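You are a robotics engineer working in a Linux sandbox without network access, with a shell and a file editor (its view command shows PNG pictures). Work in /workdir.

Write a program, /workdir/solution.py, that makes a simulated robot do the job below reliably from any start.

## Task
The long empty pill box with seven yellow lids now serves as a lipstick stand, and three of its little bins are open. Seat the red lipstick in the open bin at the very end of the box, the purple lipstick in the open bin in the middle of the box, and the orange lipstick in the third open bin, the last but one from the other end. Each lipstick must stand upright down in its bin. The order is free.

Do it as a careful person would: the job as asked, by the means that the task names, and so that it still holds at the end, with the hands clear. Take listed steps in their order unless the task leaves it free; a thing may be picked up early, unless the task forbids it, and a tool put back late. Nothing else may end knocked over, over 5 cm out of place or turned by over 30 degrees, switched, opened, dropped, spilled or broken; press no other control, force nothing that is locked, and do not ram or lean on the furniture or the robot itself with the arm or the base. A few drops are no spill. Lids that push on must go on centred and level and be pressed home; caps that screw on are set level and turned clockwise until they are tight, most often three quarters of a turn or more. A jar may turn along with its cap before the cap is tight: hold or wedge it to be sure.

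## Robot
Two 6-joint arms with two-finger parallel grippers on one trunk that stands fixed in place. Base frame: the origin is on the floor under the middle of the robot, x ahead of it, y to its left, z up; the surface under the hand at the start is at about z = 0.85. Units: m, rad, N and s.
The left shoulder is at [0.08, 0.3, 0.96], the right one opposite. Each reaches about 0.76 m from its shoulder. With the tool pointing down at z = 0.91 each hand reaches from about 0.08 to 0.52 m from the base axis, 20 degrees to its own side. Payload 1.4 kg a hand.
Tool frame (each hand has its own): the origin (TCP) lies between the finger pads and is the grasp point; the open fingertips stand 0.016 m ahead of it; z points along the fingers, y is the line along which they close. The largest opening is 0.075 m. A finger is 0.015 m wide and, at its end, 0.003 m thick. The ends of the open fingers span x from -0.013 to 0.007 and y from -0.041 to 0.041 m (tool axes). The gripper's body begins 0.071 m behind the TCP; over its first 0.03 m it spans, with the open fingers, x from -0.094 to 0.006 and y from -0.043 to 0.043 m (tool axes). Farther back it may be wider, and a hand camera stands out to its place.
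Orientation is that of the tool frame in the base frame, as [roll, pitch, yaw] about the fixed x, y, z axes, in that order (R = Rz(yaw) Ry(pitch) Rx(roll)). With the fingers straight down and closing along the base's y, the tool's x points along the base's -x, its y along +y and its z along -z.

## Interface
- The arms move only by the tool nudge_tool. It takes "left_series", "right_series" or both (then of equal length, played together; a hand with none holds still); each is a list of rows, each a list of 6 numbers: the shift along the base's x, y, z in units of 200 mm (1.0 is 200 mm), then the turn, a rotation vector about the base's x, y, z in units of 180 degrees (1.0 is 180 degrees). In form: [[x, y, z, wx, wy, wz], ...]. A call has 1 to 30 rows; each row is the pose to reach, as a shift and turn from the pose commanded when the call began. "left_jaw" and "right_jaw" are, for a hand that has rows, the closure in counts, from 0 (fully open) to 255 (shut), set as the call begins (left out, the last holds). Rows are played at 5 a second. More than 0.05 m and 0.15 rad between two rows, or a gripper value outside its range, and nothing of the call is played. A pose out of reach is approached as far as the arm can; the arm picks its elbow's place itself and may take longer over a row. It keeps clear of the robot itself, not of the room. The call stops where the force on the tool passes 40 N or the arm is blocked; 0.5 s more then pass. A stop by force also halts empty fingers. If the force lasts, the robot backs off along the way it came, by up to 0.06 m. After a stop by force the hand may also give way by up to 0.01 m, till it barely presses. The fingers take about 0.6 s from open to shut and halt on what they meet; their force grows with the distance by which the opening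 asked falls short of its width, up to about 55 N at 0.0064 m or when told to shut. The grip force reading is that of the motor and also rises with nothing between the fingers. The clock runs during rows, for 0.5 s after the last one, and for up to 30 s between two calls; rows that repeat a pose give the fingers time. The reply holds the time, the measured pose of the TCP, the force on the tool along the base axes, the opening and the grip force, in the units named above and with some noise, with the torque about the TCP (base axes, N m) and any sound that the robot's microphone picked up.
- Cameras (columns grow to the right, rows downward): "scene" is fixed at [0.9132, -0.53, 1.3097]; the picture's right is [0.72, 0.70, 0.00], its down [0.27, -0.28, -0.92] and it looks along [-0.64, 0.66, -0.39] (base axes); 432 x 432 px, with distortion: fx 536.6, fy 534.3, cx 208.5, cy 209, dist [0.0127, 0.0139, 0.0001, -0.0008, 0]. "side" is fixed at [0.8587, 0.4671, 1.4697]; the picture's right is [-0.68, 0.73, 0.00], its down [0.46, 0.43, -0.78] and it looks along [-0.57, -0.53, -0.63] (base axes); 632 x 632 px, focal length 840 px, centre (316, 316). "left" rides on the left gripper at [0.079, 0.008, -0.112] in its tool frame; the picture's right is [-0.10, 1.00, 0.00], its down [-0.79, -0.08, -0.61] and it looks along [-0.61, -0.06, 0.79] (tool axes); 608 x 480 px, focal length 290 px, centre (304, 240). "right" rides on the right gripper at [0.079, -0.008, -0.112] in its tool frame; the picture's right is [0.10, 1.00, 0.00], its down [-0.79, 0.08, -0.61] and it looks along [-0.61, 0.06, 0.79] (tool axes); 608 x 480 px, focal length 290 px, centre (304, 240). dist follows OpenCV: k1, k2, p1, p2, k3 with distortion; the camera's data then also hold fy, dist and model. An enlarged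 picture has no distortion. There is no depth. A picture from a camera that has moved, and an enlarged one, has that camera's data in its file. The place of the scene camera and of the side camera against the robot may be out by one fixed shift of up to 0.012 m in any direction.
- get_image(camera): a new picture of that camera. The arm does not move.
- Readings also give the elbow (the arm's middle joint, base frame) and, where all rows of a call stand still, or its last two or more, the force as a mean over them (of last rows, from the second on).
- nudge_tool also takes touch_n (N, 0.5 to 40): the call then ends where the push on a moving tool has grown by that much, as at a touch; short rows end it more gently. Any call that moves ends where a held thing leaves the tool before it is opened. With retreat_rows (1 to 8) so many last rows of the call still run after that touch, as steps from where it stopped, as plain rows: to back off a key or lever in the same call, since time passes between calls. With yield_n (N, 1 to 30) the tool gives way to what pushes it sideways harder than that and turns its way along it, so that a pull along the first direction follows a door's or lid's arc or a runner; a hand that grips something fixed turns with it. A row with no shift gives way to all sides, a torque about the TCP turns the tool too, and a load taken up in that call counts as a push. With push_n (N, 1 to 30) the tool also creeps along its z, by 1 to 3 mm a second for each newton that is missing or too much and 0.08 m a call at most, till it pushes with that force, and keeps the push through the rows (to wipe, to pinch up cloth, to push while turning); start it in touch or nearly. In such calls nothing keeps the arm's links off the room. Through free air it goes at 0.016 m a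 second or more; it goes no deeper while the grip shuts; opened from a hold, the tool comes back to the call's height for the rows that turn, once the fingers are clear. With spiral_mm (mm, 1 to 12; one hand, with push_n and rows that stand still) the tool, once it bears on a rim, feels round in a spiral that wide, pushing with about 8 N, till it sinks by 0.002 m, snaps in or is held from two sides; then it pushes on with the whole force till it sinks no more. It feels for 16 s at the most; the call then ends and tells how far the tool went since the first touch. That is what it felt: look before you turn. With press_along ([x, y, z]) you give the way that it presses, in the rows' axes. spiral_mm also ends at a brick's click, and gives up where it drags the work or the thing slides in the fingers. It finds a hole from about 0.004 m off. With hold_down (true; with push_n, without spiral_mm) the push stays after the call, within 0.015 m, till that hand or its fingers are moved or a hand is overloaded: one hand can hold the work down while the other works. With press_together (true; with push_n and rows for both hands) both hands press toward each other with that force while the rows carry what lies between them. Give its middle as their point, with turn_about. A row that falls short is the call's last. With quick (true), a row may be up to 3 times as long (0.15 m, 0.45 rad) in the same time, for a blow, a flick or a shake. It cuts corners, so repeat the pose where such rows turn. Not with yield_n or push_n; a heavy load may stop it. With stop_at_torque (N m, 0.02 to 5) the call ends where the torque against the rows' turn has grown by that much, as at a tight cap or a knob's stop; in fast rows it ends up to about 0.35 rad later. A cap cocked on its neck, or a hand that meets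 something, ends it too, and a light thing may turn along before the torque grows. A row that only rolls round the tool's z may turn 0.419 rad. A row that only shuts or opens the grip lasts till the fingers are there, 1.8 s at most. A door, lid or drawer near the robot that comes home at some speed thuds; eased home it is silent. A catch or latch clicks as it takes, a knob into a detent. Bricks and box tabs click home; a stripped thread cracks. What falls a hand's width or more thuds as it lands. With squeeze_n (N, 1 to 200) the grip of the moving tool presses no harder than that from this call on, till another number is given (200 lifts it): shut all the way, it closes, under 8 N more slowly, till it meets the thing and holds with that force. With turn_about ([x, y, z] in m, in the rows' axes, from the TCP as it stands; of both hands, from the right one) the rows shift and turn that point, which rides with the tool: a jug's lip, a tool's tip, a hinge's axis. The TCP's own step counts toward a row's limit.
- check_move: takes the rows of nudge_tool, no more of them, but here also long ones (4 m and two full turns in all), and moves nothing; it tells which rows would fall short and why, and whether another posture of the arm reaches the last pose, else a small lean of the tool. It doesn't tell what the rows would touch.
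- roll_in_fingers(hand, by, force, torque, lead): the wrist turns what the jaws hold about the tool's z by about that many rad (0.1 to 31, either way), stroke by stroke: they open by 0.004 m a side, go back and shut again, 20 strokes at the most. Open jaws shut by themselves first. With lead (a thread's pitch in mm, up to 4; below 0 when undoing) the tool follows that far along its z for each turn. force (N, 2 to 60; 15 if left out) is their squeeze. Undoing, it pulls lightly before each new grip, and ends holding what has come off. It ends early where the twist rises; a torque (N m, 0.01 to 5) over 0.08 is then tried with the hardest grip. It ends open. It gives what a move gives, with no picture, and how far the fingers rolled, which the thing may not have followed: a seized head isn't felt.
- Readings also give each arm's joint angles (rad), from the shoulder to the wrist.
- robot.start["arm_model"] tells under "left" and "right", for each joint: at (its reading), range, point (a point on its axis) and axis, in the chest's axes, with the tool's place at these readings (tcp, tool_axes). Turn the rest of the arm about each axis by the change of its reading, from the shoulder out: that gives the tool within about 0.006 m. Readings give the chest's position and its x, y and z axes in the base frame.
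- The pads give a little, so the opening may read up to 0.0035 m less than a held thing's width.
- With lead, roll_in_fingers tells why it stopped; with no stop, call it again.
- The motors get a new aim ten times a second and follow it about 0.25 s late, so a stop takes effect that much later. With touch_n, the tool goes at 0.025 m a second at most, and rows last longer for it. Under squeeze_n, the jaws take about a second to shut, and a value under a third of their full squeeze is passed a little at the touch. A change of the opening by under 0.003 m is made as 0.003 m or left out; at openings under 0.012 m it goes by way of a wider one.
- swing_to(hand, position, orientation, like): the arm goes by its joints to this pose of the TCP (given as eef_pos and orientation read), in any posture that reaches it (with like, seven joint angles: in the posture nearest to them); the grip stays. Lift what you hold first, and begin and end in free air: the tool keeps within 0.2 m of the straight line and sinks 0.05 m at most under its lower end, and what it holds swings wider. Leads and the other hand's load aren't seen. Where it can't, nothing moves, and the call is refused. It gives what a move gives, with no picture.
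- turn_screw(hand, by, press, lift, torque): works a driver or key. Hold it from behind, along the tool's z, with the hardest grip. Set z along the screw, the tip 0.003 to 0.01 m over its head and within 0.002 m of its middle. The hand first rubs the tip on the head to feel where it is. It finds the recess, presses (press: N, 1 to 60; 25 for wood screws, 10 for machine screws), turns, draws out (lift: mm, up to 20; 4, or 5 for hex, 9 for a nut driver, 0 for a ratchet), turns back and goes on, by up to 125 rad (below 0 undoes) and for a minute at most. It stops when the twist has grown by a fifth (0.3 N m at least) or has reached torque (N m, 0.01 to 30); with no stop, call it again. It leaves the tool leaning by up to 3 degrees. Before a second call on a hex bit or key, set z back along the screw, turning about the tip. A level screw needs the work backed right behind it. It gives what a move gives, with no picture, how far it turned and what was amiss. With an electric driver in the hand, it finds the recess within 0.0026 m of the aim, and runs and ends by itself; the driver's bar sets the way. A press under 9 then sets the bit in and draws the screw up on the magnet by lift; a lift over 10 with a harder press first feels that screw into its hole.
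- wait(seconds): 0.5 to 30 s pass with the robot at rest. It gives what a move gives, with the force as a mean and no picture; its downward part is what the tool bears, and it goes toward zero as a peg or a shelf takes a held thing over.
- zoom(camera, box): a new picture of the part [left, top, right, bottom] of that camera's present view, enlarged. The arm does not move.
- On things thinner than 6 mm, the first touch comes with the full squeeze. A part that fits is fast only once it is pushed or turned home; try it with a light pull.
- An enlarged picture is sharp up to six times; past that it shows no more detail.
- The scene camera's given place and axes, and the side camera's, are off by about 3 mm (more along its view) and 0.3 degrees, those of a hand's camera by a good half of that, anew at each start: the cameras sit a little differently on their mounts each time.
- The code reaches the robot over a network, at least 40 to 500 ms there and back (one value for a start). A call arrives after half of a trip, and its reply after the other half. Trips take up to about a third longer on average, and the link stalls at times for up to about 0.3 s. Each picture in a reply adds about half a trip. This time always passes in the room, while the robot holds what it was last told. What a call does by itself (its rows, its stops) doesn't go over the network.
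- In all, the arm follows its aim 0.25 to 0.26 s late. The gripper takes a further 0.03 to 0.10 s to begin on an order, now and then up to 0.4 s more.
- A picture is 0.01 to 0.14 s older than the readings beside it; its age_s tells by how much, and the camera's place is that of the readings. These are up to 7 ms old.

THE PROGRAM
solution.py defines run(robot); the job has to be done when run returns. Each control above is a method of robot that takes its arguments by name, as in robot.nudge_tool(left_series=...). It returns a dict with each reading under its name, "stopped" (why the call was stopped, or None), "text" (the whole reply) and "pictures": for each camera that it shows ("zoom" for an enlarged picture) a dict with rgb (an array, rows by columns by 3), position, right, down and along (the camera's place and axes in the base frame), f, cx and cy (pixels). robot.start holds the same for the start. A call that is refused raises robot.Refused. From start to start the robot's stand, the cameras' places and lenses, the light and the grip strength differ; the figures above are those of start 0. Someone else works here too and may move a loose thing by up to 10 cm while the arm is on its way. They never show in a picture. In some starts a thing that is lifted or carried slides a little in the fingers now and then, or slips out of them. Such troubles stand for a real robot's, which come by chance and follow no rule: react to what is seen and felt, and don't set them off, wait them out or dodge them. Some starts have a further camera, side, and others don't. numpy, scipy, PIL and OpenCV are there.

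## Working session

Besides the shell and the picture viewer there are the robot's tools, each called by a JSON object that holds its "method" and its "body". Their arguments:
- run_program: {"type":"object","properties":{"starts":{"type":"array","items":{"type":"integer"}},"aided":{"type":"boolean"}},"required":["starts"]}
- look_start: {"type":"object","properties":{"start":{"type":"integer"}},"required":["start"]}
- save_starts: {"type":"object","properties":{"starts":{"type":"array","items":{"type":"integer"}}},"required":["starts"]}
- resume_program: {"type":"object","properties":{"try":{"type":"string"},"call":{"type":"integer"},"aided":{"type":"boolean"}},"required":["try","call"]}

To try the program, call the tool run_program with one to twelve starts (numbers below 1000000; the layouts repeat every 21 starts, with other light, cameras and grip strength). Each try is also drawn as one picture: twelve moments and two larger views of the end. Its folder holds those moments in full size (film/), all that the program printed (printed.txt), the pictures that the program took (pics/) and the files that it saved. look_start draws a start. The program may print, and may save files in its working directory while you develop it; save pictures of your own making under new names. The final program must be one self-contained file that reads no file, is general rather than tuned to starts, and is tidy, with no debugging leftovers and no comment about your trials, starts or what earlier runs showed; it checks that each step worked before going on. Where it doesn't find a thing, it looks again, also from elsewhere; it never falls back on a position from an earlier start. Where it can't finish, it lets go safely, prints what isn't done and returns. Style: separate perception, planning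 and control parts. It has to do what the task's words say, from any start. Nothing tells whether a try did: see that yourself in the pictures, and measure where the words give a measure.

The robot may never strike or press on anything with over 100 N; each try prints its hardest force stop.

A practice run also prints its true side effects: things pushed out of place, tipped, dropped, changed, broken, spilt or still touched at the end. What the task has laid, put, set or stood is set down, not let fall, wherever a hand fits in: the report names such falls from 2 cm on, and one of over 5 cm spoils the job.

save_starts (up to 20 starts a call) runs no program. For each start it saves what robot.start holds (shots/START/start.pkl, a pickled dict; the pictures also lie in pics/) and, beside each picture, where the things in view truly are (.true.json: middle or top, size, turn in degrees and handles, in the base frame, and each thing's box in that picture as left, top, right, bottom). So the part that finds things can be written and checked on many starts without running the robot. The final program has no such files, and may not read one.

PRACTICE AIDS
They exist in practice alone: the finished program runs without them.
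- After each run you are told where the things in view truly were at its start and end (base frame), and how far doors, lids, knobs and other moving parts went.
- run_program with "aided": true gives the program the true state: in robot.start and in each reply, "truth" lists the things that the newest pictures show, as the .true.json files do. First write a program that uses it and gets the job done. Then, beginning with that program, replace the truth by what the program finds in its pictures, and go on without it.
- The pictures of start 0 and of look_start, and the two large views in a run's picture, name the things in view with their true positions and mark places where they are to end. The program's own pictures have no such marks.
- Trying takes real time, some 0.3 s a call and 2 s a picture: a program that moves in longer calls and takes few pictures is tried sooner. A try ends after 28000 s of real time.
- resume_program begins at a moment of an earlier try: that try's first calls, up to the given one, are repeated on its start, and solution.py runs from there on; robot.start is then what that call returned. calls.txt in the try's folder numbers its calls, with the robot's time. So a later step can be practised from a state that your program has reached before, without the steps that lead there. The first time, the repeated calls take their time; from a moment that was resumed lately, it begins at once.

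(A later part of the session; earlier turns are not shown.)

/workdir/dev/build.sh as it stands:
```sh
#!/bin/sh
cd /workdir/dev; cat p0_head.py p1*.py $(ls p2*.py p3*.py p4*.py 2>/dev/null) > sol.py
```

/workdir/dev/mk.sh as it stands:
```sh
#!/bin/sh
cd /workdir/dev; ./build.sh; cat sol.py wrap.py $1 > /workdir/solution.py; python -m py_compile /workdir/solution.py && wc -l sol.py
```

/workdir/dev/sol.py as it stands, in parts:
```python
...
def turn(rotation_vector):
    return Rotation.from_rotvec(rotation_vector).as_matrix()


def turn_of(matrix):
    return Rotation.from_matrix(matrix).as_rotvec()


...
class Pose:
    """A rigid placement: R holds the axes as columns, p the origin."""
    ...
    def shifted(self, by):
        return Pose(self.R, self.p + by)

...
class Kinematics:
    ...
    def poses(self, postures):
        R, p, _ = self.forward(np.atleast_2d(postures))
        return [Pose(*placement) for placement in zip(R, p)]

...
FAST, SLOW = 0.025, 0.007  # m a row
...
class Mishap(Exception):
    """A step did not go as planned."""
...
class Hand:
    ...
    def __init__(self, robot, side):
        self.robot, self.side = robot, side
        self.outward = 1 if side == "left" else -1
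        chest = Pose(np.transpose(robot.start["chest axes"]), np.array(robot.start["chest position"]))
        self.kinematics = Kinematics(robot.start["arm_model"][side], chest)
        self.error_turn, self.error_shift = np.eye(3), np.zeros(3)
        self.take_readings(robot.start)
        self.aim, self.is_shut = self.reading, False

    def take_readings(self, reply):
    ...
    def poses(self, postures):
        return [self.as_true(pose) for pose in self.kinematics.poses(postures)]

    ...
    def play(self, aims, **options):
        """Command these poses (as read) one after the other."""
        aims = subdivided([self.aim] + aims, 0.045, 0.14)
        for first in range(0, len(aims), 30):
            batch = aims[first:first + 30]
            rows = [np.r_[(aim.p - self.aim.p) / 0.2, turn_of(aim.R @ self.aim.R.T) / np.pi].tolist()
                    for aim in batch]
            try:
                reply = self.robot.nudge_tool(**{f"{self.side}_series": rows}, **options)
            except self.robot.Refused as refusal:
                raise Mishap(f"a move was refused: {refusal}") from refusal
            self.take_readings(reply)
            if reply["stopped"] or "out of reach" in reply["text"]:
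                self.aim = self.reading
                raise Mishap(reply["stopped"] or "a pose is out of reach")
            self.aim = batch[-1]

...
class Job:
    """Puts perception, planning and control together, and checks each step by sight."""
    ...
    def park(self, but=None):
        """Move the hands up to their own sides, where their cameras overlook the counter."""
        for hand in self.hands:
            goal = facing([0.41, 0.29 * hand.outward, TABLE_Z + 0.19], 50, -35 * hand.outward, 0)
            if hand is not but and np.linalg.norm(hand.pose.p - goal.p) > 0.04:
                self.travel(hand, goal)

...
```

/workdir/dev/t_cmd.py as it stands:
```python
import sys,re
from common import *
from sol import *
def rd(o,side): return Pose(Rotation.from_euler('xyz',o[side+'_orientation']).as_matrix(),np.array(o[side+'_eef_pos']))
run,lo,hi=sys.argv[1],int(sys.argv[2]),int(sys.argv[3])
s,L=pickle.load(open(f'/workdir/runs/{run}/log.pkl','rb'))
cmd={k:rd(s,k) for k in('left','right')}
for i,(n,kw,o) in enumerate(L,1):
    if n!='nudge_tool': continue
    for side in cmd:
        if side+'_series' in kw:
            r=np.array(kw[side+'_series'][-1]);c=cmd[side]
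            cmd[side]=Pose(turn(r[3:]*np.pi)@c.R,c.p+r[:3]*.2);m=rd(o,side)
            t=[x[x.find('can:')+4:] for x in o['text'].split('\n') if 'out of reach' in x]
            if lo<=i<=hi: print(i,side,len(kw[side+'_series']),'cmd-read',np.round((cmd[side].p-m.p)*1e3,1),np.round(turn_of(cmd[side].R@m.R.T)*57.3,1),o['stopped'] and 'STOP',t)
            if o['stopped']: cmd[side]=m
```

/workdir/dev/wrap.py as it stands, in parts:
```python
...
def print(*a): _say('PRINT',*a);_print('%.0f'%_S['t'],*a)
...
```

```bash
cd /workdir/dev; cat > t_miss.py <<'E'
import re,glob,numpy as np
M=[]
for f in glob.glob('../runs/0[12][0789]_*/trace.txt'):
    if '010' in f: continue
    last={}
    for l in open(f):
        m=re.search(r'follow (\w+) to \[(.*?)\] miss \[(.*?)\] \[(.*?)\]',l)
        if not m: continue
        p,mi,tw=[np.array(x.split(),float) for x in m.groups()[1:]]
        if m[1] in last and np.linalg.norm(p-last[m[1]])>101 or abs(p[2]-1040)<.1: M.append((np.linalg.norm(mi),np.linalg.norm(tw),f[8:-10],l.strip()[:120]))
        last[m[1]]=p
a=np.array([m[:2] for m in M]);print(len(a),np.percentile(a,[50,80,90,95,99,100],axis=0))
for m in sorted(M)[-12:]: print(m[2:])
E
python t_miss.py; grep -n "def follow" -A12 p3_control.py; grep -n "def travel" -A3 p4_task.py
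```

```text
377 [[ 2.24053565  0.43588989]
 [ 3.20091965  0.67082039]
 [ 3.75898358  0.73484692]
 [ 4.20689867  0.85440037]
 [ 6.14283267  1.04122384]
 [11.4179683   1.26885775]]
('018_start63', '11.7 #2   follow right to [410.0 -290.0 1040.0] miss [-0.7 0.8 -4.3] [0.3 0.6 -0.0] op 75.0')
('019_start68', '96.2 #42   follow left to [410.0 290.0 1040.0] miss [-0.6 -2.8 -3.4] [-0.4 0.6 0.1] op 0.0')
('020_start73', '248.4 #124   follow left to [410.0 290.0 1040.0] miss [-3.7 -1.4 -2.7] [-0.6 1.0 -0.5] op 49.6')
('020_start74', '60.4 #28   follow left to [410.0 290.0 1040.0] miss [-0.2 -0.2 -4.9] [-0.4 0.8 0.0] op 50.3')
('018_start64', '182.3 #100   follow left to [524.2 39.9 946.4] miss [-2.8 1.3 -4.8] [0.5 0.6 -0.1] op 49.6')
('019_start68', '52.9 #20   follow left to [410.0 290.0 1040.0] miss [-3.2 -0.3 -4.8] [-0.2 1.0 -0.0] op 0.0')
('020_start73', '243.0 #122   follow left to [521.1 36.4 981.1] miss [-5.2 0.3 -2.9] [0.0 0.9 -0.4] op 49.6')
('020_start70', '22.6 #8   follow left to [454.1 133.2 972.7] miss [2.5 -0.4 5.4] [-0.2 -0.8 0.1] op 49.9')
('019_start68', '204.7 #96   follow left to [410.0 290.0 1040.0] miss [-3.6 -5.4 -1.7] [-0.6 0.6 -0.3] op 34.4')
('019_start68', '170.4 #77   follow left to [575.0 93.9 947.8] miss [-5.0 -3.8 -2.5] [0.0 0.6 0.1] op 19.4')
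('019_start67', '366.4 #178   follow right to [625.5 15.6 950.3] miss [1.5 1.8 9.2] [0.5 -1.1 0.2] op 19.9')
('017_start55', '432.7 #231   follow left to [642.6 -6.7 950.7] miss [-0.4 0.5 11.4] [-0.2 -0.9 0.0] op 20.2')
88:    def follow(self, path, speed):
89-        """Go along a path, leading each joint by what its friction holds it back."""
90-        steps = subdivided([self.reading] + [self.as_read(pose) for pose in path], speed, 0.09)
91-        aimed, *postures = self.kinematics.solve([self.aim, self.reading] + steps)[0]
92-        lead, leading = aimed - postures[0], []
93-        for posture, motion in zip(postures, np.diff(postures, axis=0, append=postures[-1:])):
94-            lead = np.clip(lead + 3 * motion, *JOINT_LAG)
95-            leading.append(posture + lead)
96-        self.play(self.kinematics.poses(leading + leading[-1:]))
97-
98-    def nudge(self, shift):
99-        self.play([self.aim.shifted(shift)] * 2)
100-
121:    def travel(self, hand, goal, grip=None):
122-        hand.follow(plan_path(self.scene, hand, goal, hand_shape(hand.opening, grip)), FAST)
123-
124-    def park(self, but=None):
```

```bash
cd /workdir/dev; python - <<'E'
s=open('p3_control.py').read()
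s=s.replace("""        self.aim, self.is_shut = self.reading, False
""","""        self.aim, self.aim_doubt, self.is_shut = self.reading, 0.0, False
""")
s=s.replace("""            if reply["stopped"] or "out of reach" in reply["text"]:
                self.aim = self.reading
                raise Mishap(reply["stopped"] or "a pose is out of reach")
""","""            if reply["stopped"]:
                self.aim, self.aim_doubt = self.reading, 0.0
                raise Mishap(reply["stopped"])
            if "out of reach" in reply["text"]:
                self.aim, self.aim_doubt = self.reading, 1.0
                raise Mishap("a pose is out of reach")
""")
s=s.replace("""        self.play(self.kinematics.poses(leading + leading[-1:]))

""","""        self.play(self.kinematics.poses(leading + leading[-1:]))
        if self.aim_doubt and speed == FAST and len(steps) > 5:
            self.correct_aim(*self.kinematics.poses(postures[-1]))

    def correct_aim(self, expected):
        \"\"\"A pose out of reach leaves the command in doubt; where free moves end shows it again.\"\"\"
        miss, twist = self.reading.p - expected.p, turn_of(self.reading.R @ expected.R.T)
        self.aim = Pose(turn(self.aim_doubt * twist) @ self.aim.R, self.aim.p + self.aim_doubt * miss)
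        self.aim_doubt /= 1 + self.aim_doubt

""")
open('p3_control.py','w').write(s)
E
cat > x_sync.py <<'E'

_sv=Job.survey;_first=[1]
def _s(s,c):
    if _first:
        _first.pop()
        for h in s.hands:
            o=h.outward;k=int(s.robot.start['pictures']['scene']['rgb'].sum())%3
            far=([0.9,0.3*o,1.05],[0.78,0.15*o,1.03],[0.10,0.3*o,1.05])[k]
            try: h.play([Pose(h.aim.R,np.array(far))]*2);print('reached')
            except Mishap as m: print(m,far)
            h.aim=h.aim.shifted([0.005,0.005*o,0.012])
        s.park()
    return _sv(s,c)
Job.survey=_s
E
./mk.sh x_sync.py; awk 'length>105' sol.py
```

```text
1390 sol.py
```

{"method": "run_program", "body": {"starts": [71,72,74]}}

```text
start 71: the program ran to its end; ended at 185 s after 97 calls; force stops 2, the hardest at 40 N; side effects: none; picture: runs/023_start71/film.png
truly, at the start (base frame, m): red lipstick middle [0.48, 0.12, 0.882], turned -90.0 degrees; monday cell of the morning pill box top [0.58, 0.095, 0.853], turned -90.0 degrees; purple lipstick middle [0.48, 0.0, 0.882], turned -90.0 degrees; thursday cell of the morning pill box top [0.58, 0.0, 0.853], turned -90.0 degrees; orange lipstick middle [0.48, -0.12, 0.882], turned -90.0 degrees; saturday cell of the morning pill box top [0.58, -0.063, 0.853], turned -90.0 degrees; lipstick cap middle [0.48, -0.12, 0.899], turned -90.0 degrees; lipstick cap middle [0.48, 0.12, 0.899], turned -90.0 degrees; oils drawer middle [0.571, 0.314, 0.716], slid to 0.0 (shut 0.0, open 0.312); sunday lid of the morning pill box middle [0.577, -0.095, 0.872], turned to -0.0 degrees (shut 0.0, open 115.0); battery drawer middle [0.571, -0.164, 0.716], slid to 0.0 (shut 0.0, open 0.312); rechargeable battery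 middle [0.672, -0.259, 0.857], turned 80.0 degrees; rechargeable battery middle [0.688, -0.291, 0.857], turned -70.0 degrees; rechargeable battery middle [0.672, -0.199, 0.857], turned -82.0 degrees; monday lid of the morning pill box middle [0.611, 0.095, 0.892], turned to 115.0 degrees (shut 0.0, open 115.0); tuesday lid of the morning pill box middle [0.577, 0.064, 0.872], turned to -0.0 degrees (shut 0.0, open 115.0)
truly, at the end (base frame, m): red lipstick middle [0.582, 0.093, 0.885], turned -81.0 degrees; monday cell of the morning pill box top [0.58, 0.095, 0.853], turned -90.0 degrees; purple lipstick middle [0.584, 0.0, 0.885], turned -70.0 degrees; thursday cell of the morning pill box top [0.58, 0.0, 0.853], turned -90.0 degrees; orange lipstick middle [0.578, -0.063, 0.885], turned -109.0 degrees; saturday cell of the morning pill box top [0.58, -0.063, 0.853], turned -90.0 degrees; lipstick cap middle [0.582, 0.093, 0.902], turned -81.0 degrees; sunday lid of the morning pill box middle [0.577, -0.095, 0.872], turned to -0.0 degrees (shut 0.0, open 115.0); cuticle pusher middle [0.655, 0.298, 0.854], turned -86.0 degrees; lipstick cap middle [0.578, -0.063, 0.902], turned -109.0 degrees; monday lid of the morning pill box middle [0.611, 0.095, 0.892], turned to 115.0 degrees (shut 0.0, open 115.0); rechargeable battery middle [0.672, -0.259, 0.857], turned 80.0 degrees; tuesday lid of the morning pill box middle [0.577, 0.064, 0.872], turned to -0.0 degrees (shut 0.0, open 115.0); rechargeable battery middle [0.672, -0.199, 0.857], turned -82.0 degrees; rechargeable battery middle [0.688, -0.291, 0.857], turned -70.0 degrees; saturday lid of the morning pill box middle [0.611, -0.063, 0.892], turned to 115.0 degrees (shut 0.0, open 115.0)
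truly, parts that move: oils drawer slides from 0 (shut) to 312 (open) mm: 0 at the start, 0 to 0 on the way, 0 at the end; sunday lid of the morning pill box turns from 0 (shut) to 115 (open) degrees: -0 at the start, -0 to -0 on the way, -0 at the end; battery drawer slides from 0 (shut) to 312 (open) mm: 0 at the start, 0 to 0 on the way, 0 at the end; monday lid of the morning pill box turns from 0 (shut) to 115 (open) degrees: 115 at the start, 115 to 115 on the way, 115 at the end; tuesday lid of the morning pill box turns from 0 (shut) to 115 (open) degrees: -0 at the start, -0 to -0 on the way, -0 at the end; saturday lid of the morning pill box turns from 0 (shut) to 115 (open) degrees: 115 at the start, 115 to 115 on the way, 115 at the end; toothbrush switch slides from 0 (shut) to 8 (open) mm: -0 at the start, -0 to -0 on the way, -0 at the end; friday lid of the morning pill box turns from 0 (shut) to 115 (open) degrees: -0 at the start, -0 to -0 on the way, -0 at the end
14 a pose is out of reach [0.9, 0.3, 1.05]
16 a pose is out of reach [0.9, -0.3, 1.05]
18 Looking afresh: stopped in row 12 (right hand): the force on the tool passed its limit at 40 N (the readings are from after the stop); the commanded pose is now the measured one.
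20 Looking afresh: stopped in row 4 (right hand): the force on the tool passed its limit at 40 N (the readings are from after the stop); the commanded pose is now the measured one.
185 All three lipsticks stand in their bins.

start 72: the program ran to its end; ended at 164 s after 88 calls; force stops 0; side effects: none; picture: runs/023_start72/film.png
truly, at the start (base frame, m): red lipstick middle [0.48, 0.17, 0.882], turned -90.0 degrees; monday cell of the morning pill box top [0.58, 0.145, 0.853], turned -90.0 degrees; purple lipstick middle [0.48, 0.05, 0.882], turned -90.0 degrees; thursday cell of the morning pill box top [0.58, 0.05, 0.853], turned -90.0 degrees; orange lipstick middle [0.48, -0.07, 0.882], turned -90.0 degrees; saturday cell of the morning pill box top [0.58, -0.013, 0.853], turned -90.0 degrees; lipstick cap middle [0.48, 0.17, 0.899], turned -90.0 degrees; lipstick cap middle [0.48, -0.07, 0.899], turned -90.0 degrees; oils drawer middle [0.571, 0.364, 0.716], slid to 0.0 (shut 0.0, open 0.312); tuesday lid of the morning pill box middle [0.577, 0.114, 0.872], turned to -0.0 degrees (shut 0.0, open 115.0); lipstick cap middle [0.48, 0.05, 0.899], turned -90.0 degrees; monday lid of the morning pill box middle [0.611, 0.145, 0.892], turned to 115.0 degrees (shut 0.0, open 115.0); cuticle pusher middle [0.655, 0.348, 0.854], turned -86.0 degrees; wednesday lid of the morning pill box middle [0.577, 0.082, 0.872], turned to -0.0 degrees (shut 0.0, open 115.0); calcium tablet middle [0.658, -0.417, 0.857], turned -90.0 degrees; rechargeable battery middle [0.672, -0.209, 0.857], turned 80.0 degrees
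truly, at the end (base frame, m): red lipstick middle [0.576, 0.146, 0.885], turned -79.0 degrees; monday cell of the morning pill box top [0.58, 0.145, 0.853], turned -90.0 degrees; purple lipstick middle [0.579, 0.053, 0.885], turned -69.0 degrees; thursday cell of the morning pill box top [0.58, 0.05, 0.853], turned -90.0 degrees; orange lipstick middle [0.579, -0.016, 0.885], turned -111.0 degrees; saturday cell of the morning pill box top [0.58, -0.013, 0.853], turned -90.0 degrees; lipstick cap middle [0.576, 0.146, 0.902], turned -79.0 degrees; monday lid of the morning pill box middle [0.611, 0.145, 0.892], turned to 115.0 degrees (shut 0.0, open 115.0); tuesday lid of the morning pill box middle [0.577, 0.114, 0.872], turned to -0.0 degrees (shut 0.0, open 115.0); wednesday lid of the morning pill box middle [0.577, 0.082, 0.872], turned to -0.0 degrees (shut 0.0, open 115.0); cuticle pusher middle [0.655, 0.348, 0.854], turned -86.0 degrees; lipstick cap middle [0.579, 0.053, 0.902], turned -69.0 degrees; rechargeable battery middle [0.672, -0.209, 0.857], turned 80.0 degrees; calcium tablet middle [0.658, -0.417, 0.857], turned -90.0 degrees; rechargeable battery middle [0.688, -0.241, 0.857], turned -70.0 degrees; toothbrush switch middle [0.724, 0.19, 0.947], slid to -0.0 (shut 0.0, open 0.008)
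truly, parts that move: oils drawer slides from 0 (shut) to 312 (open) mm: 0 at the start, 0 to 0 on the way, 0 at the end; tuesday lid of the morning pill box turns from 0 (shut) to 115 (open) degrees: -0 at the start, -0 to -0 on the way, -0 at the end; monday lid of the morning pill box turns from 0 (shut) to 115 (open) degrees: 115 at the start, 115 to 115 on the way, 115 at the end; wednesday lid of the morning pill box turns from 0 (shut) to 115 (open) degrees: -0 at the start, -0 to -0 on the way, -0 at the end; sunday lid of the morning pill box turns from 0 (shut) to 115 (open) degrees: -0 at the start, -0 to -0 on the way, -0 at the end; thursday lid of the morning pill box turns from 0 (shut) to 115 (open) degrees: 115 at the start, 115 to 115 on the way, 115 at the end; toothbrush switch slides from 0 (shut) to 8 (open) mm: -0 at the start, -0 to -0 on the way, -0 at the end; monday lid of the evening pill box turns from 0 (shut) to 115 (open) degrees: -0 at the start, -0 to -0 on the way, -0 at the end
13 a pose is out of reach [0.1, 0.3, 1.05]
15 a pose is out of reach [0.1, -0.3, 1.05]
164 All three lipsticks stand in their bins.

start 74: the program ran to its end; ended at 192 s after 98 calls; force stops 0; side effects: none; picture: runs/023_start74/film.png
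truly, at the start (base frame, m): red lipstick middle [0.48, 0.12, 0.882], turned -90.0 degrees; monday cell of the morning pill box top [0.58, 0.095, 0.853], turned -90.0 degrees; purple lipstick middle [0.48, 0.0, 0.882], turned -90.0 degrees; thursday cell of the morning pill box top [0.58, 0.0, 0.853], turned -90.0 degrees; orange lipstick middle [0.48, -0.12, 0.882], turned -90.0 degrees; saturday cell of the morning pill box top [0.58, -0.063, 0.853], turned -90.0 degrees; lipstick cap middle [0.48, 0.12, 0.899], turned -90.0 degrees; lipstick cap middle [0.48, -0.12, 0.899], turned -90.0 degrees; oils drawer middle [0.571, 0.314, 0.716], slid to 0.0 (shut 0.0, open 0.312); cuticle pusher middle [0.655, 0.298, 0.854], turned -86.0 degrees; sunday lid of the morning pill box middle [0.577, -0.095, 0.872], turned to -0.0 degrees (shut 0.0, open 115.0); battery drawer middle [0.571, -0.164, 0.716], slid to 0.0 (shut 0.0, open 0.312); monday lid of the morning pill box middle [0.611, 0.095, 0.892], turned to 115.0 degrees (shut 0.0, open 115.0); tuesday lid of the morning pill box middle [0.577, 0.064, 0.872], turned to -0.0 degrees (shut 0.0, open 115.0); tongue cleaner middle [0.7, 0.322, 0.854], turned -78.0 degrees; lipstick cap middle [0.48, 0.0, 0.899], turned -90.0 degrees
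truly, at the end (base frame, m): red lipstick middle [0.575, 0.098, 0.885], turned -90.0 degrees; monday cell of the morning pill box top [0.58, 0.095, 0.853], turned -90.0 degrees; purple lipstick middle [0.582, 0.0, 0.885], turned -102.0 degrees; thursday cell of the morning pill box top [0.58, 0.0, 0.853], turned -90.0 degrees; orange lipstick middle [0.578, -0.062, 0.885], turned -90.0 degrees; saturday cell of the morning pill box top [0.58, -0.063, 0.853], turned -90.0 degrees; lipstick cap middle [0.575, 0.098, 0.902], turned -90.0 degrees; sunday lid of the morning pill box middle [0.576, -0.095, 0.872], turned to -0.0 degrees (shut 0.0, open 115.0); lipstick cap middle [0.578, -0.062, 0.902], turned -90.0 degrees; cuticle pusher middle [0.655, 0.298, 0.854], turned -86.0 degrees; rechargeable battery middle [0.672, -0.259, 0.857], turned 80.0 degrees; monday lid of the morning pill box middle [0.611, 0.095, 0.892], turned to 115.0 degrees (shut 0.0, open 115.0); rechargeable battery middle [0.672, -0.199, 0.857], turned -82.0 degrees; rechargeable battery middle [0.688, -0.291, 0.857], turned -70.0 degrees; saturday lid of the morning pill box middle [0.611, -0.063, 0.892], turned to 115.0 degrees (shut 0.0, open 115.0); tuesday lid of the morning pill box middle [0.577, 0.063, 0.872], turned to -0.0 degrees (shut 0.0, open 115.0)
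truly, parts that move: oils drawer slides from 0 (shut) to 312 (open) mm: 0 at the start, 0 to 0 on the way, 0 at the end; sunday lid of the morning pill box turns from 0 (shut) to 115 (open) degrees: -0 at the start, -0 to -0 on the way, -0 at the end; battery drawer slides from 0 (shut) to 312 (open) mm: 0 at the start, 0 to 0 on the way, 0 at the end; monday lid of the morning pill box turns from 0 (shut) to 115 (open) degrees: 115 at the start, 115 to 115 on the way, 115 at the end; tuesday lid of the morning pill box turns from 0 (shut) to 115 (open) degrees: -0 at the start, -0 to -0 on the way, -0 at the end; saturday lid of the morning pill box turns from 0 (shut) to 115 (open) degrees: 115 at the start, 115 to 115 on the way, 115 at the end; friday lid of the morning pill box turns from 0 (shut) to 115 (open) degrees: -0 at the start, -0 to -0 on the way, -0 at the end; toothbrush switch slides from 0 (shut) to 8 (open) mm: -0 at the start, -0 to -0 on the way, -0 at the end
14 a pose is out of reach [0.78, 0.15, 1.03]
16 a pose is out of reach [0.78, -0.15, 1.03]
192 All three lipsticks stand in their bins.
```

```bash
cd /workdir/dev; head -16 ../runs/023_start71/trace.txt | cut -c1-130; for s in 72 74; do echo; grep follow ../runs/023_start$s/trace.txt | head -16 | cut -c1-110; done; python t_cmd.py 023_start71 1 10
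```

```text
   0.0 #0 CLEAR_HANDS
   5.9 #1   follow left to [410.0 290.0 1040.0] miss [-0.5 0.1 -2.4] [-0.1 0.7 0.1] op 75.1
  11.7 #2   follow right to [410.0 -290.0 1040.0] miss [0.1 0.4 -2.8] [0.4 0.4 -0.0] op 75.1
  13.6 #3 PRINT a pose is out of reach [0.9, 0.3, 1.05]
  15.5 #4 PRINT a pose is out of reach [0.9, -0.3, 1.05]
  18.5 #5 STOPPED stopped in row 12 (right hand): the force on the tool passed its limit at 40 N (the readings are from after the 
  18.5 #5 PRINT Looking afresh: stopped in row 12 (right hand): the force on the tool passed its limit at 40 N (the readings are f
  18.5 #5 CLEAR_HANDS
  19.8 #6 STOPPED stopped in row 4 (right hand): the force on the tool passed its limit at 40 N (the readings are from after the s
  19.8 #6 PRINT Looking afresh: stopped in row 4 (right hand): the force on the tool passed its limit at 40 N (the readings are fr
  19.8 #6 CLEAR_HANDS
  24.2 #7   follow left to [410.0 290.0 1040.0] miss [-3.5 -1.2 -3.9] [-0.3 1.1 0.2] op 75.1
  30.7 #8   follow right to [410.0 -290.0 1040.0] miss [21.7 -6.0 60.0] [-0.9 -8.6 -0.3] op 75.1
  30.7 #8 SURVEY
  30.7 #9   box ('[578.5 -0.9 844.0]', '[-0.0 -0.0 -0.1]', '0.92')
  30.7 #9   lip red ('[478.2 118.1 850.0]', '[0.0 0.0 57.3]', '0.98')

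   5.8 #1   follow left to [410.0 290.0 1040.0] miss [-0.5 -1.0 -3.4] [-0.2 0.8 -0.0] op 74.9
  11.6 #2   follow right to [410.0 -290.0 1040.0] miss [-0.3 0.1 -2.0] [0.2 0.3 -0.1] op 74.9
  18.7 #5   follow left to [410.0 290.0 1040.0] miss [2.0 4.3 10.7] [-0.1 0.3 0.1] op 74.9
  22.6 #6   follow right to [410.0 -290.0 1040.0] miss [2.0 -7.5 11.6] [-0.0 0.8 0.2] op 74.9
  30.7 #12   follow left to [408.0 187.3 972.7] miss [-1.4 0.6 -1.9] [-0.2 0.5 0.3] op 50.0
  33.7 #14   follow left to [448.5 179.2 932.2] miss [-0.1 -0.5 -1.0] [-0.2 -0.1 0.1] op 50.0
  36.2 #16   follow left to [478.2 174.7 901.0] miss [0.3 -0.5 -0.9] [-0.0 -0.0 -0.1] op 50.0
  42.7 #19   follow left to [480.3 174.0 946.6] miss [0.6 -1.0 -0.3] [-0.1 -0.1 -0.1] op 20.5
  46.6 #21   follow left to [579.0 149.3 951.9] miss [1.6 1.5 0.1] [-0.2 -0.1 -0.0] op 20.5
  49.9 #25   follow left to [577.0 146.6 917.9] miss [-0.2 0.4 -1.3] [0.1 0.2 -0.2] op 20.5
  59.1 #31   follow left to [506.8 144.4 980.0] miss [-1.0 0.8 -2.5] [0.3 0.5 0.0] op 50.4
  65.3 #34   follow left to [410.8 81.3 972.7] miss [-0.5 0.1 -3.0] [0.6 0.7 0.2] op 50.4
  68.2 #36   follow left to [448.4 63.4 931.6] miss [-0.7 -0.7 0.0] [-0.1 0.2 0.2] op 50.4
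  70.8 #38   follow left to [478.2 53.9 899.1] miss [-1.1 -0.6 -0.6] [0.1 0.1 -0.1] op 50.4
  77.4 #41   follow left to [480.9 53.0 945.6] miss [0.3 -0.8 1.6] [0.0 0.0 0.0] op 19.4
  81.4 #43   follow left to [578.5 52.7 953.3] miss [0.7 -1.7 -0.6] [0.1 0.0 0.2] op 19.4

   5.9 #1   follow left to [410.0 290.0 1040.0] miss [-0.0 -0.9 -3.8] [-0.3 0.8 0.1] op 75.0
  11.8 #2   follow right to [410.0 -290.0 1040.0] miss [0.1 -0.4 -3.9] [0.2 0.4 0.2] op 75.0
  22.6 #5   follow left to [410.0 290.0 1040.0] miss [3.7 8.2 25.8] [-0.5 -1.2 -0.3] op 75.0
  29.1 #6   follow right to [410.0 -290.0 1040.0] miss [4.8 -8.4 7.8] [0.0 0.5 0.6] op 75.0
  40.0 #12   follow left to [403.3 131.2 972.7] miss [0.9 0.6 1.8] [0.7 -0.6 -0.3] op 49.9
  43.3 #14   follow left to [447.4 125.3 932.6] miss [1.0 -3.3 2.8] [0.1 -0.2 -0.3] op 49.9
  49.3 #19   follow left to [476.7 119.1 901.2] miss [1.6 -1.5 2.9] [0.3 -0.6 0.1] op 49.9
  60.7 #26   follow left to [475.4 119.8 943.8] miss [1.6 -1.0 1.7] [-0.0 -0.1 0.0] op 20.6
  64.7 #28   follow left to [573.3 96.7 948.5] miss [0.6 -1.7 3.0] [0.3 -0.5 0.3] op 20.6
  67.2 #30   follow left to [572.7 98.4 914.9] miss [0.3 -0.1 0.8] [0.0 0.1 -0.1] op 20.4
  76.9 #36   follow left to [502.4 112.0 976.1] miss [-0.3 -1.1 -0.6] [0.5 0.3 -0.1] op 50.4
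  82.9 #38   follow left to [410.0 290.0 1040.0] miss [0.3 -1.9 -0.8] [-0.1 0.5 0.1] op 50.4
  89.7 #40   follow right to [403.4 -23.6 966.3] miss [-1.3 -1.8 3.1] [-0.4 -0.4 -0.2] op 49.9
  92.9 #42   follow right to [440.9 -7.0 929.5] miss [-0.6 2.2 2.1] [-0.1 0.0 -0.2] op 49.9
  96.9 #45   follow right to [475.8 5.0 899.3] miss [-0.1 1.9 1.9] [-0.4 -0.1 -0.1] op 49.9
 101.9 #50   follow right to [471.3 3.0 900.9] miss [0.1 1.1 2.8] [-0.3 -0.2 -0.0] op 49.9
1 left 26 cmd-read [-0.6  0.7  1.8] [ 0.  -0.6 -0.2] None []
2 right 26 cmd-read [-0.  -0.1  1.4] [ 0.3 -0.9  0.2] None []
3 left 12 cmd-read [254.3   2.8  14.1] [ 0.3 -1.3  0.1] None [" row 6 (row 6: the arm can't take that pose from this posture; short by 0.032 m and 0.0 rad)"]
4 right 12 cmd-read [252.   -3.3  -5. ] [ 0.4  1.9 -0.2] None [" row 6 (row 6: the arm can't take that pose from this posture; short by 0.031 m and 0.0 rad)"]
5 left 29 cmd-read [ 76.3  -4.4 -14.4] [ 0.3 -1.4  0.2] STOP []
6 left 19 cmd-read [-173.8   -3.5  -20.7] [-0.1  0.9 -0. ] STOP []
7 left 19 cmd-read [-3.6 -0.6  0.3] [-0.2 -0.2 -0. ] None []
8 right 29 cmd-read [268.6  -4.9  47.2] [-0.6 -8.  -0.3] None []
```

View /workdir/runs/023_start71/film.png

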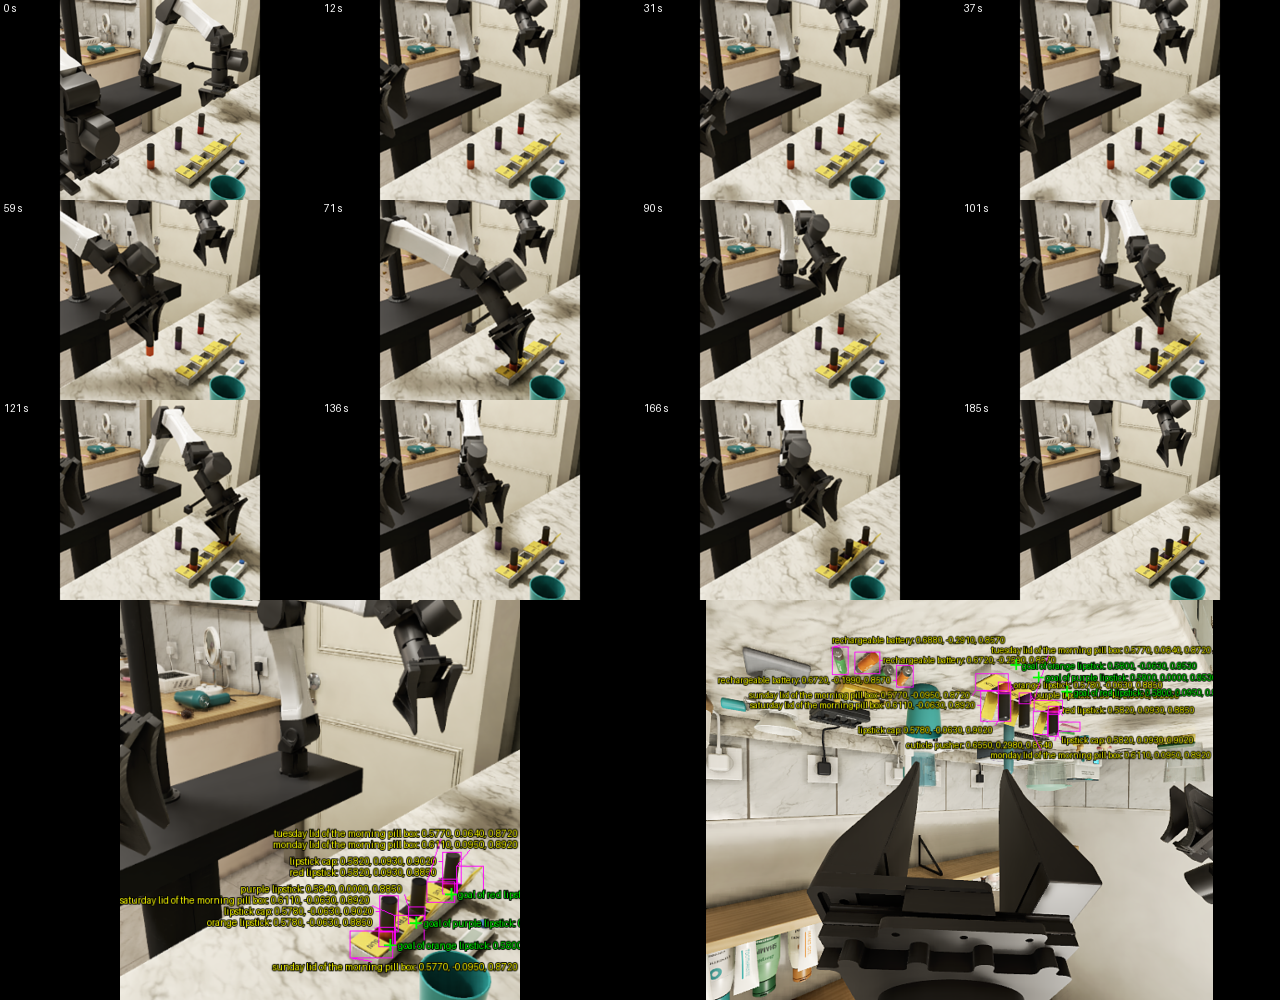

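```bash
cd /workdir/dev; cat build.sh; python - <<'E'
import re
for f in ('p0_head.py','p1_percept.py','p1_percept_b.py','p2_plan.py','p3_control.py','p4_task.py'):
    s=open(f).read();print(f,repr(s[:6]),repr(s[-6:]))
E
grep -n -B4 -A1 "^# Planning" sol.py | cat -A | cut -c1-60; python -m pyflakes sol.py 2>&1 | head
```

```text
#!/bin/sh
cd /workdir/dev; cat p0_head.py p1*.py $(ls p2*.py p3*.py p4*.py 2>/dev/null) > sol.py
p0_head.py '"""Sea' 'oat))\n'
p1_percept.py '\n\n# --' 'best\n\n'
p1_percept_b.py '\ndef r' 'pot)\n\n'
p2_plan.py '\n\n# --' 'ance)\n'
p3_control.py '\n\n# --' 'GTH))\n'
p4_task.py '\n\n# --' 'ns.")\n'
690-$
691-$
692-$
693-# ------------------------------------------------------
694:# Planning$
695-# ------------------------------------------------------
python3.13: No module named pyflakes
```

```bash
cd /workdir/dev; python - <<'E'
s=open('p1_percept_b.py').read().rstrip('\n')+'\n';open('p1_percept_b.py','w').write(s)
E
./build.sh; python - <<'E'
import re,ast
s=open('/workdir/dev/sol.py').read()
print('triple blanks',len(re.findall(r'\n\n\n\n',s)))
t=ast.parse(s);names=set()
for n in ast.walk(t):
    if isinstance(n,(ast.FunctionDef,ast.ClassDef)): names.add(n.name)
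for n in t.body:
    if isinstance(n,ast.Assign):
        for x in ast.walk(n.targets[0]):
            if isinstance(x,ast.Name): names.add(x.id)
print('unused',[n for n in names if len(re.findall(r'\b'+n+r'\b',s))<2])
E
cp sol.py sol_v16.py; cp sol.py ../solution.py; md5sum ../solution.py; grep -n -E "open\(|pickle|truth|import " ../solution.py
```

```text
triple blanks 0
unused ['run', '__matmul__', '__call__']
733d70b5ae6683194f2d51ee279784c4  ../solution.py
7:from dataclasses import dataclass
8:from itertools import combinations, product
10:import cv2
11:import numpy as np
12:from scipy.spatial.transform import Rotation
```

{"method": "run_program", "body": {"starts": [100,101,102,103,104,105,106,107,108,109,110,111]}}

```text
start 100: the program ran to its end; ended at 163 s after 84 calls; force stops 0; side effects: none; picture: runs/024_start100/film.png
truly, at the start (base frame, m): red lipstick middle [0.48, 0.12, 0.882], turned -90.0 degrees; monday cell of the morning pill box top [0.58, 0.095, 0.853], turned -90.0 degrees; purple lipstick middle [0.48, 0.0, 0.882], turned -90.0 degrees; thursday cell of the morning pill box top [0.58, 0.0, 0.853], turned -90.0 degrees; orange lipstick middle [0.48, -0.12, 0.882], turned -90.0 degrees; saturday cell of the morning pill box top [0.58, -0.063, 0.853], turned -90.0 degrees; lipstick cap middle [0.48, 0.12, 0.899], turned -90.0 degrees; lipstick cap middle [0.48, -0.12, 0.899], turned -90.0 degrees; oils drawer middle [0.571, 0.314, 0.716], slid to 0.0 (shut 0.0, open 0.312); cuticle pusher middle [0.655, 0.298, 0.854], turned -86.0 degrees; sunday lid of the morning pill box middle [0.577, -0.095, 0.872], turned to -0.0 degrees (shut 0.0, open 115.0); battery drawer middle [0.571, -0.164, 0.716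], slid to 0.0 (shut 0.0, open 0.312); rechargeable battery middle [0.672, -0.259, 0.857], turned 80.0 degrees; rechargeable battery middle [0.688, -0.291, 0.857], turned -70.0 degrees; rechargeable battery middle [0.672, -0.199, 0.857], turned -82.0 degrees; monday lid of the morning pill box middle [0.611, 0.095, 0.892], turned to 115.0 degrees (shut 0.0, open 115.0)
truly, at the end (base frame, m): red lipstick middle [0.58, 0.096, 0.885], turned -80.0 degrees; monday cell of the morning pill box top [0.58, 0.095, 0.853], turned -90.0 degrees; purple lipstick middle [0.581, 0.001, 0.885], turned -111.0 degrees; thursday cell of the morning pill box top [0.58, 0.0, 0.853], turned -90.0 degrees; orange lipstick middle [0.581, -0.065, 0.885], turned -100.0 degrees; saturday cell of the morning pill box top [0.58, -0.063, 0.853], turned -90.0 degrees; lipstick cap middle [0.58, 0.096, 0.902], turned -80.0 degrees; cuticle pusher middle [0.655, 0.298, 0.854], turned -86.0 degrees; sunday lid of the morning pill box middle [0.577, -0.095, 0.872], turned to -0.0 degrees (shut 0.0, open 115.0); monday lid of the morning pill box middle [0.611, 0.095, 0.892], turned to 115.0 degrees (shut 0.0, open 115.0); lipstick cap middle [0.581, -0.065, 0.902], turned -100.0 degrees; rechargeable battery middle [0.672, -0.259, 0.857], turned 80.0 degrees; tuesday lid of the morning pill box middle [0.577, 0.064, 0.872], turned to -0.0 degrees (shut 0.0, open 115.0); rechargeable battery middle [0.688, -0.291, 0.857], turned -70.0 degrees; rechargeable battery middle [0.672, -0.199, 0.857], turned -82.0 degrees; rechargeable battery middle [0.688, -0.229, 0.857], turned -102.0 degrees
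truly, parts that move: oils drawer slides from 0 (shut) to 312 (open) mm: 0 at the start, 0 to 0 on the way, 0 at the end; sunday lid of the morning pill box turns from 0 (shut) to 115 (open) degrees: -0 at the start, -0 to -0 on the way, -0 at the end; battery drawer slides from 0 (shut) to 312 (open) mm: 0 at the start, 0 to 0 on the way, 0 at the end; monday lid of the morning pill box turns from 0 (shut) to 115 (open) degrees: 115 at the start, 115 to 115 on the way, 115 at the end; tuesday lid of the morning pill box turns from 0 (shut) to 115 (open) degrees: -0 at the start, -0 to -0 on the way, -0 at the end; wednesday lid of the morning pill box turns from 0 (shut) to 115 (open) degrees: -0 at the start, -0 to -0 on the way, -0 at the end; thursday lid of the morning pill box turns from 0 (shut) to 115 (open) degrees: 115 at the start, 115 to 115 on the way, 115 at the end; friday lid of the morning pill box turns from 0 (shut) to 115 (open) degrees: -0 at the start, -0 to -0 on the way, -0 at the end
All three lipsticks stand in their bins.

start 101: the program ran to its end; ended at 162 s after 78 calls; force stops 0; side effects: none; picture: runs/024_start101/film.png
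truly, at the start (base frame, m): red lipstick middle [0.53, 0.12, 0.882], turned -90.0 degrees; monday cell of the morning pill box top [0.63, 0.095, 0.853], turned -90.0 degrees; purple lipstick middle [0.53, 0.0, 0.882], turned -90.0 degrees; thursday cell of the morning pill box top [0.63, 0.0, 0.853], turned -90.0 degrees; orange lipstick middle [0.53, -0.12, 0.882], turned -90.0 degrees; saturday cell of the morning pill box top [0.63, -0.063, 0.853], turned -90.0 degrees; lipstick cap middle [0.53, 0.12, 0.899], turned -90.0 degrees; lipstick cap middle [0.53, -0.12, 0.899], turned -90.0 degrees; oils drawer middle [0.621, 0.314, 0.716], slid to 0.0 (shut 0.0, open 0.312); cuticle pusher middle [0.705, 0.298, 0.854], turned -86.0 degrees; sunday lid of the morning pill box middle [0.627, -0.095, 0.872], turned to -0.0 degrees (shut 0.0, open 115.0); battery drawer middle [0.621, -0.164, 0.716], slid to 0.0 (shut 0.0, open 0.312); monday lid of the evening pill box middle [0.516, -0.605, 0.872], turned to -0.0 degrees (shut 0.0, open 115.0); lipstick cap middle [0.53, 0.0, 0.899], turned -90.0 degrees; tuesday lid of the morning pill box middle [0.627, 0.064, 0.872], turned to -0.0 degrees (shut 0.0, open 115.0); monday lid of the morning pill box middle [0.661, 0.095, 0.892], turned to 115.0 degrees (shut 0.0, open 115.0)
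truly, at the end (base frame, m): red lipstick middle [0.628, 0.096, 0.885], turned -80.0 degrees; monday cell of the morning pill box top [0.63, 0.095, 0.853], turned -90.0 degrees; purple lipstick middle [0.629, 0.001, 0.885], turned -80.0 degrees; thursday cell of the morning pill box top [0.63, 0.0, 0.853], turned -90.0 degrees; orange lipstick middle [0.629, -0.064, 0.885], turned -101.0 degrees; saturday cell of the morning pill box top [0.63, -0.063, 0.853], turned -90.0 degrees; lipstick cap middle [0.628, 0.096, 0.902], turned -80.0 degrees; sunday lid of the morning pill box middle [0.627, -0.095, 0.872], turned to -0.0 degrees (shut 0.0, open 115.0); lipstick cap middle [0.629, -0.064, 0.902], turned -101.0 degrees; cuticle pusher middle [0.705, 0.298, 0.854], turned -86.0 degrees; monday lid of the morning pill box middle [0.661, 0.095, 0.892], turned to 115.0 degrees (shut 0.0, open 115.0); tuesday lid of the morning pill box middle [0.627, 0.064, 0.872], turned to -0.0 degrees (shut 0.0, open 115.0); rechargeable battery middle [0.722, -0.259, 0.857], turned 80.0 degrees; saturday lid of the morning pill box middle [0.661, -0.063, 0.892], turned to 115.0 degrees (shut 0.0, open 115.0); rechargeable battery middle [0.722, -0.199, 0.857], turned -82.0 degrees; rechargeable battery middle [0.738, -0.291, 0.857], turned -70.0 degrees
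truly, parts that move: oils drawer slides from 0 (shut) to 312 (open) mm: 0 at the start, 0 to 0 on the way, 0 at the end; sunday lid of the morning pill box turns from 0 (shut) to 115 (open) degrees: -0 at the start, -0 to -0 on the way, -0 at the end; battery drawer slides from 0 (shut) to 312 (open) mm: 0 at the start, 0 to 0 on the way, 0 at the end; monday lid of the evening pill box turns from 0 (shut) to 115 (open) degrees: -0 at the start, -0 to -0 on the way, -0 at the end; tuesday lid of the morning pill box turns from 0 (shut) to 115 (open) degrees: -0 at the start, -0 to -0 on the way, -0 at the end; monday lid of the morning pill box turns from 0 (shut) to 115 (open) degrees: 115 at the start, 115 to 115 on the way, 115 at the end; saturday lid of the morning pill box turns from 0 (shut) to 115 (open) degrees: 115 at the start, 115 to 115 on the way, 115 at the end; friday lid of the morning pill box turns from 0 (shut) to 115 (open) degrees: -0 at the start, -0 to -0 on the way, -0 at the end
All three lipsticks stand in their bins.

start 102: the program ran to its end; ended at 151 s after 85 calls; force stops 0; side effects: none; picture: runs/024_start102/film.png
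truly, at the start (base frame, m): red lipstick middle [0.48, 0.12, 0.882], turned -90.0 degrees; monday cell of the morning pill box top [0.58, 0.095, 0.853], turned -90.0 degrees; purple lipstick middle [0.48, 0.0, 0.882], turned -90.0 degrees; thursday cell of the morning pill box top [0.58, 0.0, 0.853], turned -90.0 degrees; orange lipstick middle [0.48, -0.12, 0.882], turned -90.0 degrees; saturday cell of the morning pill box top [0.58, -0.063, 0.853], turned -90.0 degrees; lipstick cap middle [0.48, 0.12, 0.899], turned -90.0 degrees; lipstick cap middle [0.48, -0.12, 0.899], turned -90.0 degrees; cuticle pusher middle [0.655, 0.298, 0.854], turned -86.0 degrees; sunday lid of the morning pill box middle [0.577, -0.095, 0.872], turned to -0.0 degrees (shut 0.0, open 115.0); battery drawer middle [0.571, -0.164, 0.716], slid to 0.0 (shut 0.0, open 0.312); monday lid of the morning pill box middle [0.611, 0.095, 0.892], turned to 115.0 degrees (shut 0.0, open 115.0); tuesday lid of the morning pill box middle [0.577, 0.064, 0.872], turned to -0.0 degrees (shut 0.0, open 115.0); tongue cleaner middle [0.7, 0.322, 0.854], turned -78.0 degrees; lipstick cap middle [0.48, 0.0, 0.899], turned -90.0 degrees; calcium tablet middle [0.658, -0.467, 0.857], turned -90.0 degrees
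truly, at the end (base frame, m): red lipstick middle [0.578, 0.096, 0.885], turned -72.0 degrees; monday cell of the morning pill box top [0.58, 0.095, 0.853], turned -90.0 degrees; purple lipstick middle [0.582, -0.002, 0.885], turned -111.0 degrees; thursday cell of the morning pill box top [0.58, 0.0, 0.853], turned -90.0 degrees; orange lipstick middle [0.58, -0.064, 0.885], turned -91.0 degrees; saturday cell of the morning pill box top [0.58, -0.063, 0.853], turned -90.0 degrees; lipstick cap middle [0.578, 0.096, 0.902], turned -72.0 degrees; sunday lid of the morning pill box middle [0.577, -0.095, 0.872], turned to -0.0 degrees (shut 0.0, open 115.0); cuticle pusher middle [0.655, 0.298, 0.854], turned -86.0 degrees; lipstick cap middle [0.58, -0.064, 0.902], turned -91.0 degrees; rechargeable battery middle [0.672, -0.259, 0.857], turned 80.0 degrees; monday lid of the morning pill box middle [0.611, 0.095, 0.892], turned to 115.0 degrees (shut 0.0, open 115.0); rechargeable battery middle [0.672, -0.199, 0.857], turned -82.0 degrees; saturday lid of the morning pill box middle [0.611, -0.063, 0.892], turned to 115.0 degrees (shut 0.0, open 115.0); tuesday lid of the morning pill box middle [0.577, 0.063, 0.872], turned to -0.0 degrees (shut 0.0, open 115.0); rechargeable battery middle [0.688, -0.291, 0.857], turned -70.0 degrees
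truly, parts that move: sunday lid of the morning pill box turns from 0 (shut) to 115 (open) degrees: -0 at the start, -0 to -0 on the way, -0 at the end; battery drawer slides from 0 (shut) to 312 (open) mm: 0 at the start, 0 to 0 on the way, 0 at the end; monday lid of the morning pill box turns from 0 (shut) to 115 (open) degrees: 115 at the start, 115 to 115 on the way, 115 at the end; tuesday lid of the morning pill box turns from 0 (shut) to 115 (open) degrees: -0 at the start, -0 to -0 on the way, -0 at the end; monday lid of the evening pill box turns from 0 (shut) to 115 (open) degrees: -0 at the start, -0 to -0 on the way, -0 at the end; saturday lid of the morning pill box turns from 0 (shut) to 115 (open) degrees: 115 at the start, 115 to 115 on the way, 115 at the end; wednesday lid of the morning pill box turns from 0 (shut) to 115 (open) degrees: -0 at the start, -0 to -0 on the way, -0 at the end; thursday lid of the morning pill box turns from 0 (shut) to 115 (open) degrees: 115 at the start, 115 to 115 on the way, 115 at the end
All three lipsticks stand in their bins.

start 103: the program ran to its end; ended at 157 s after 89 calls; force stops 0; side effects: none; picture: runs/024_start103/film.png
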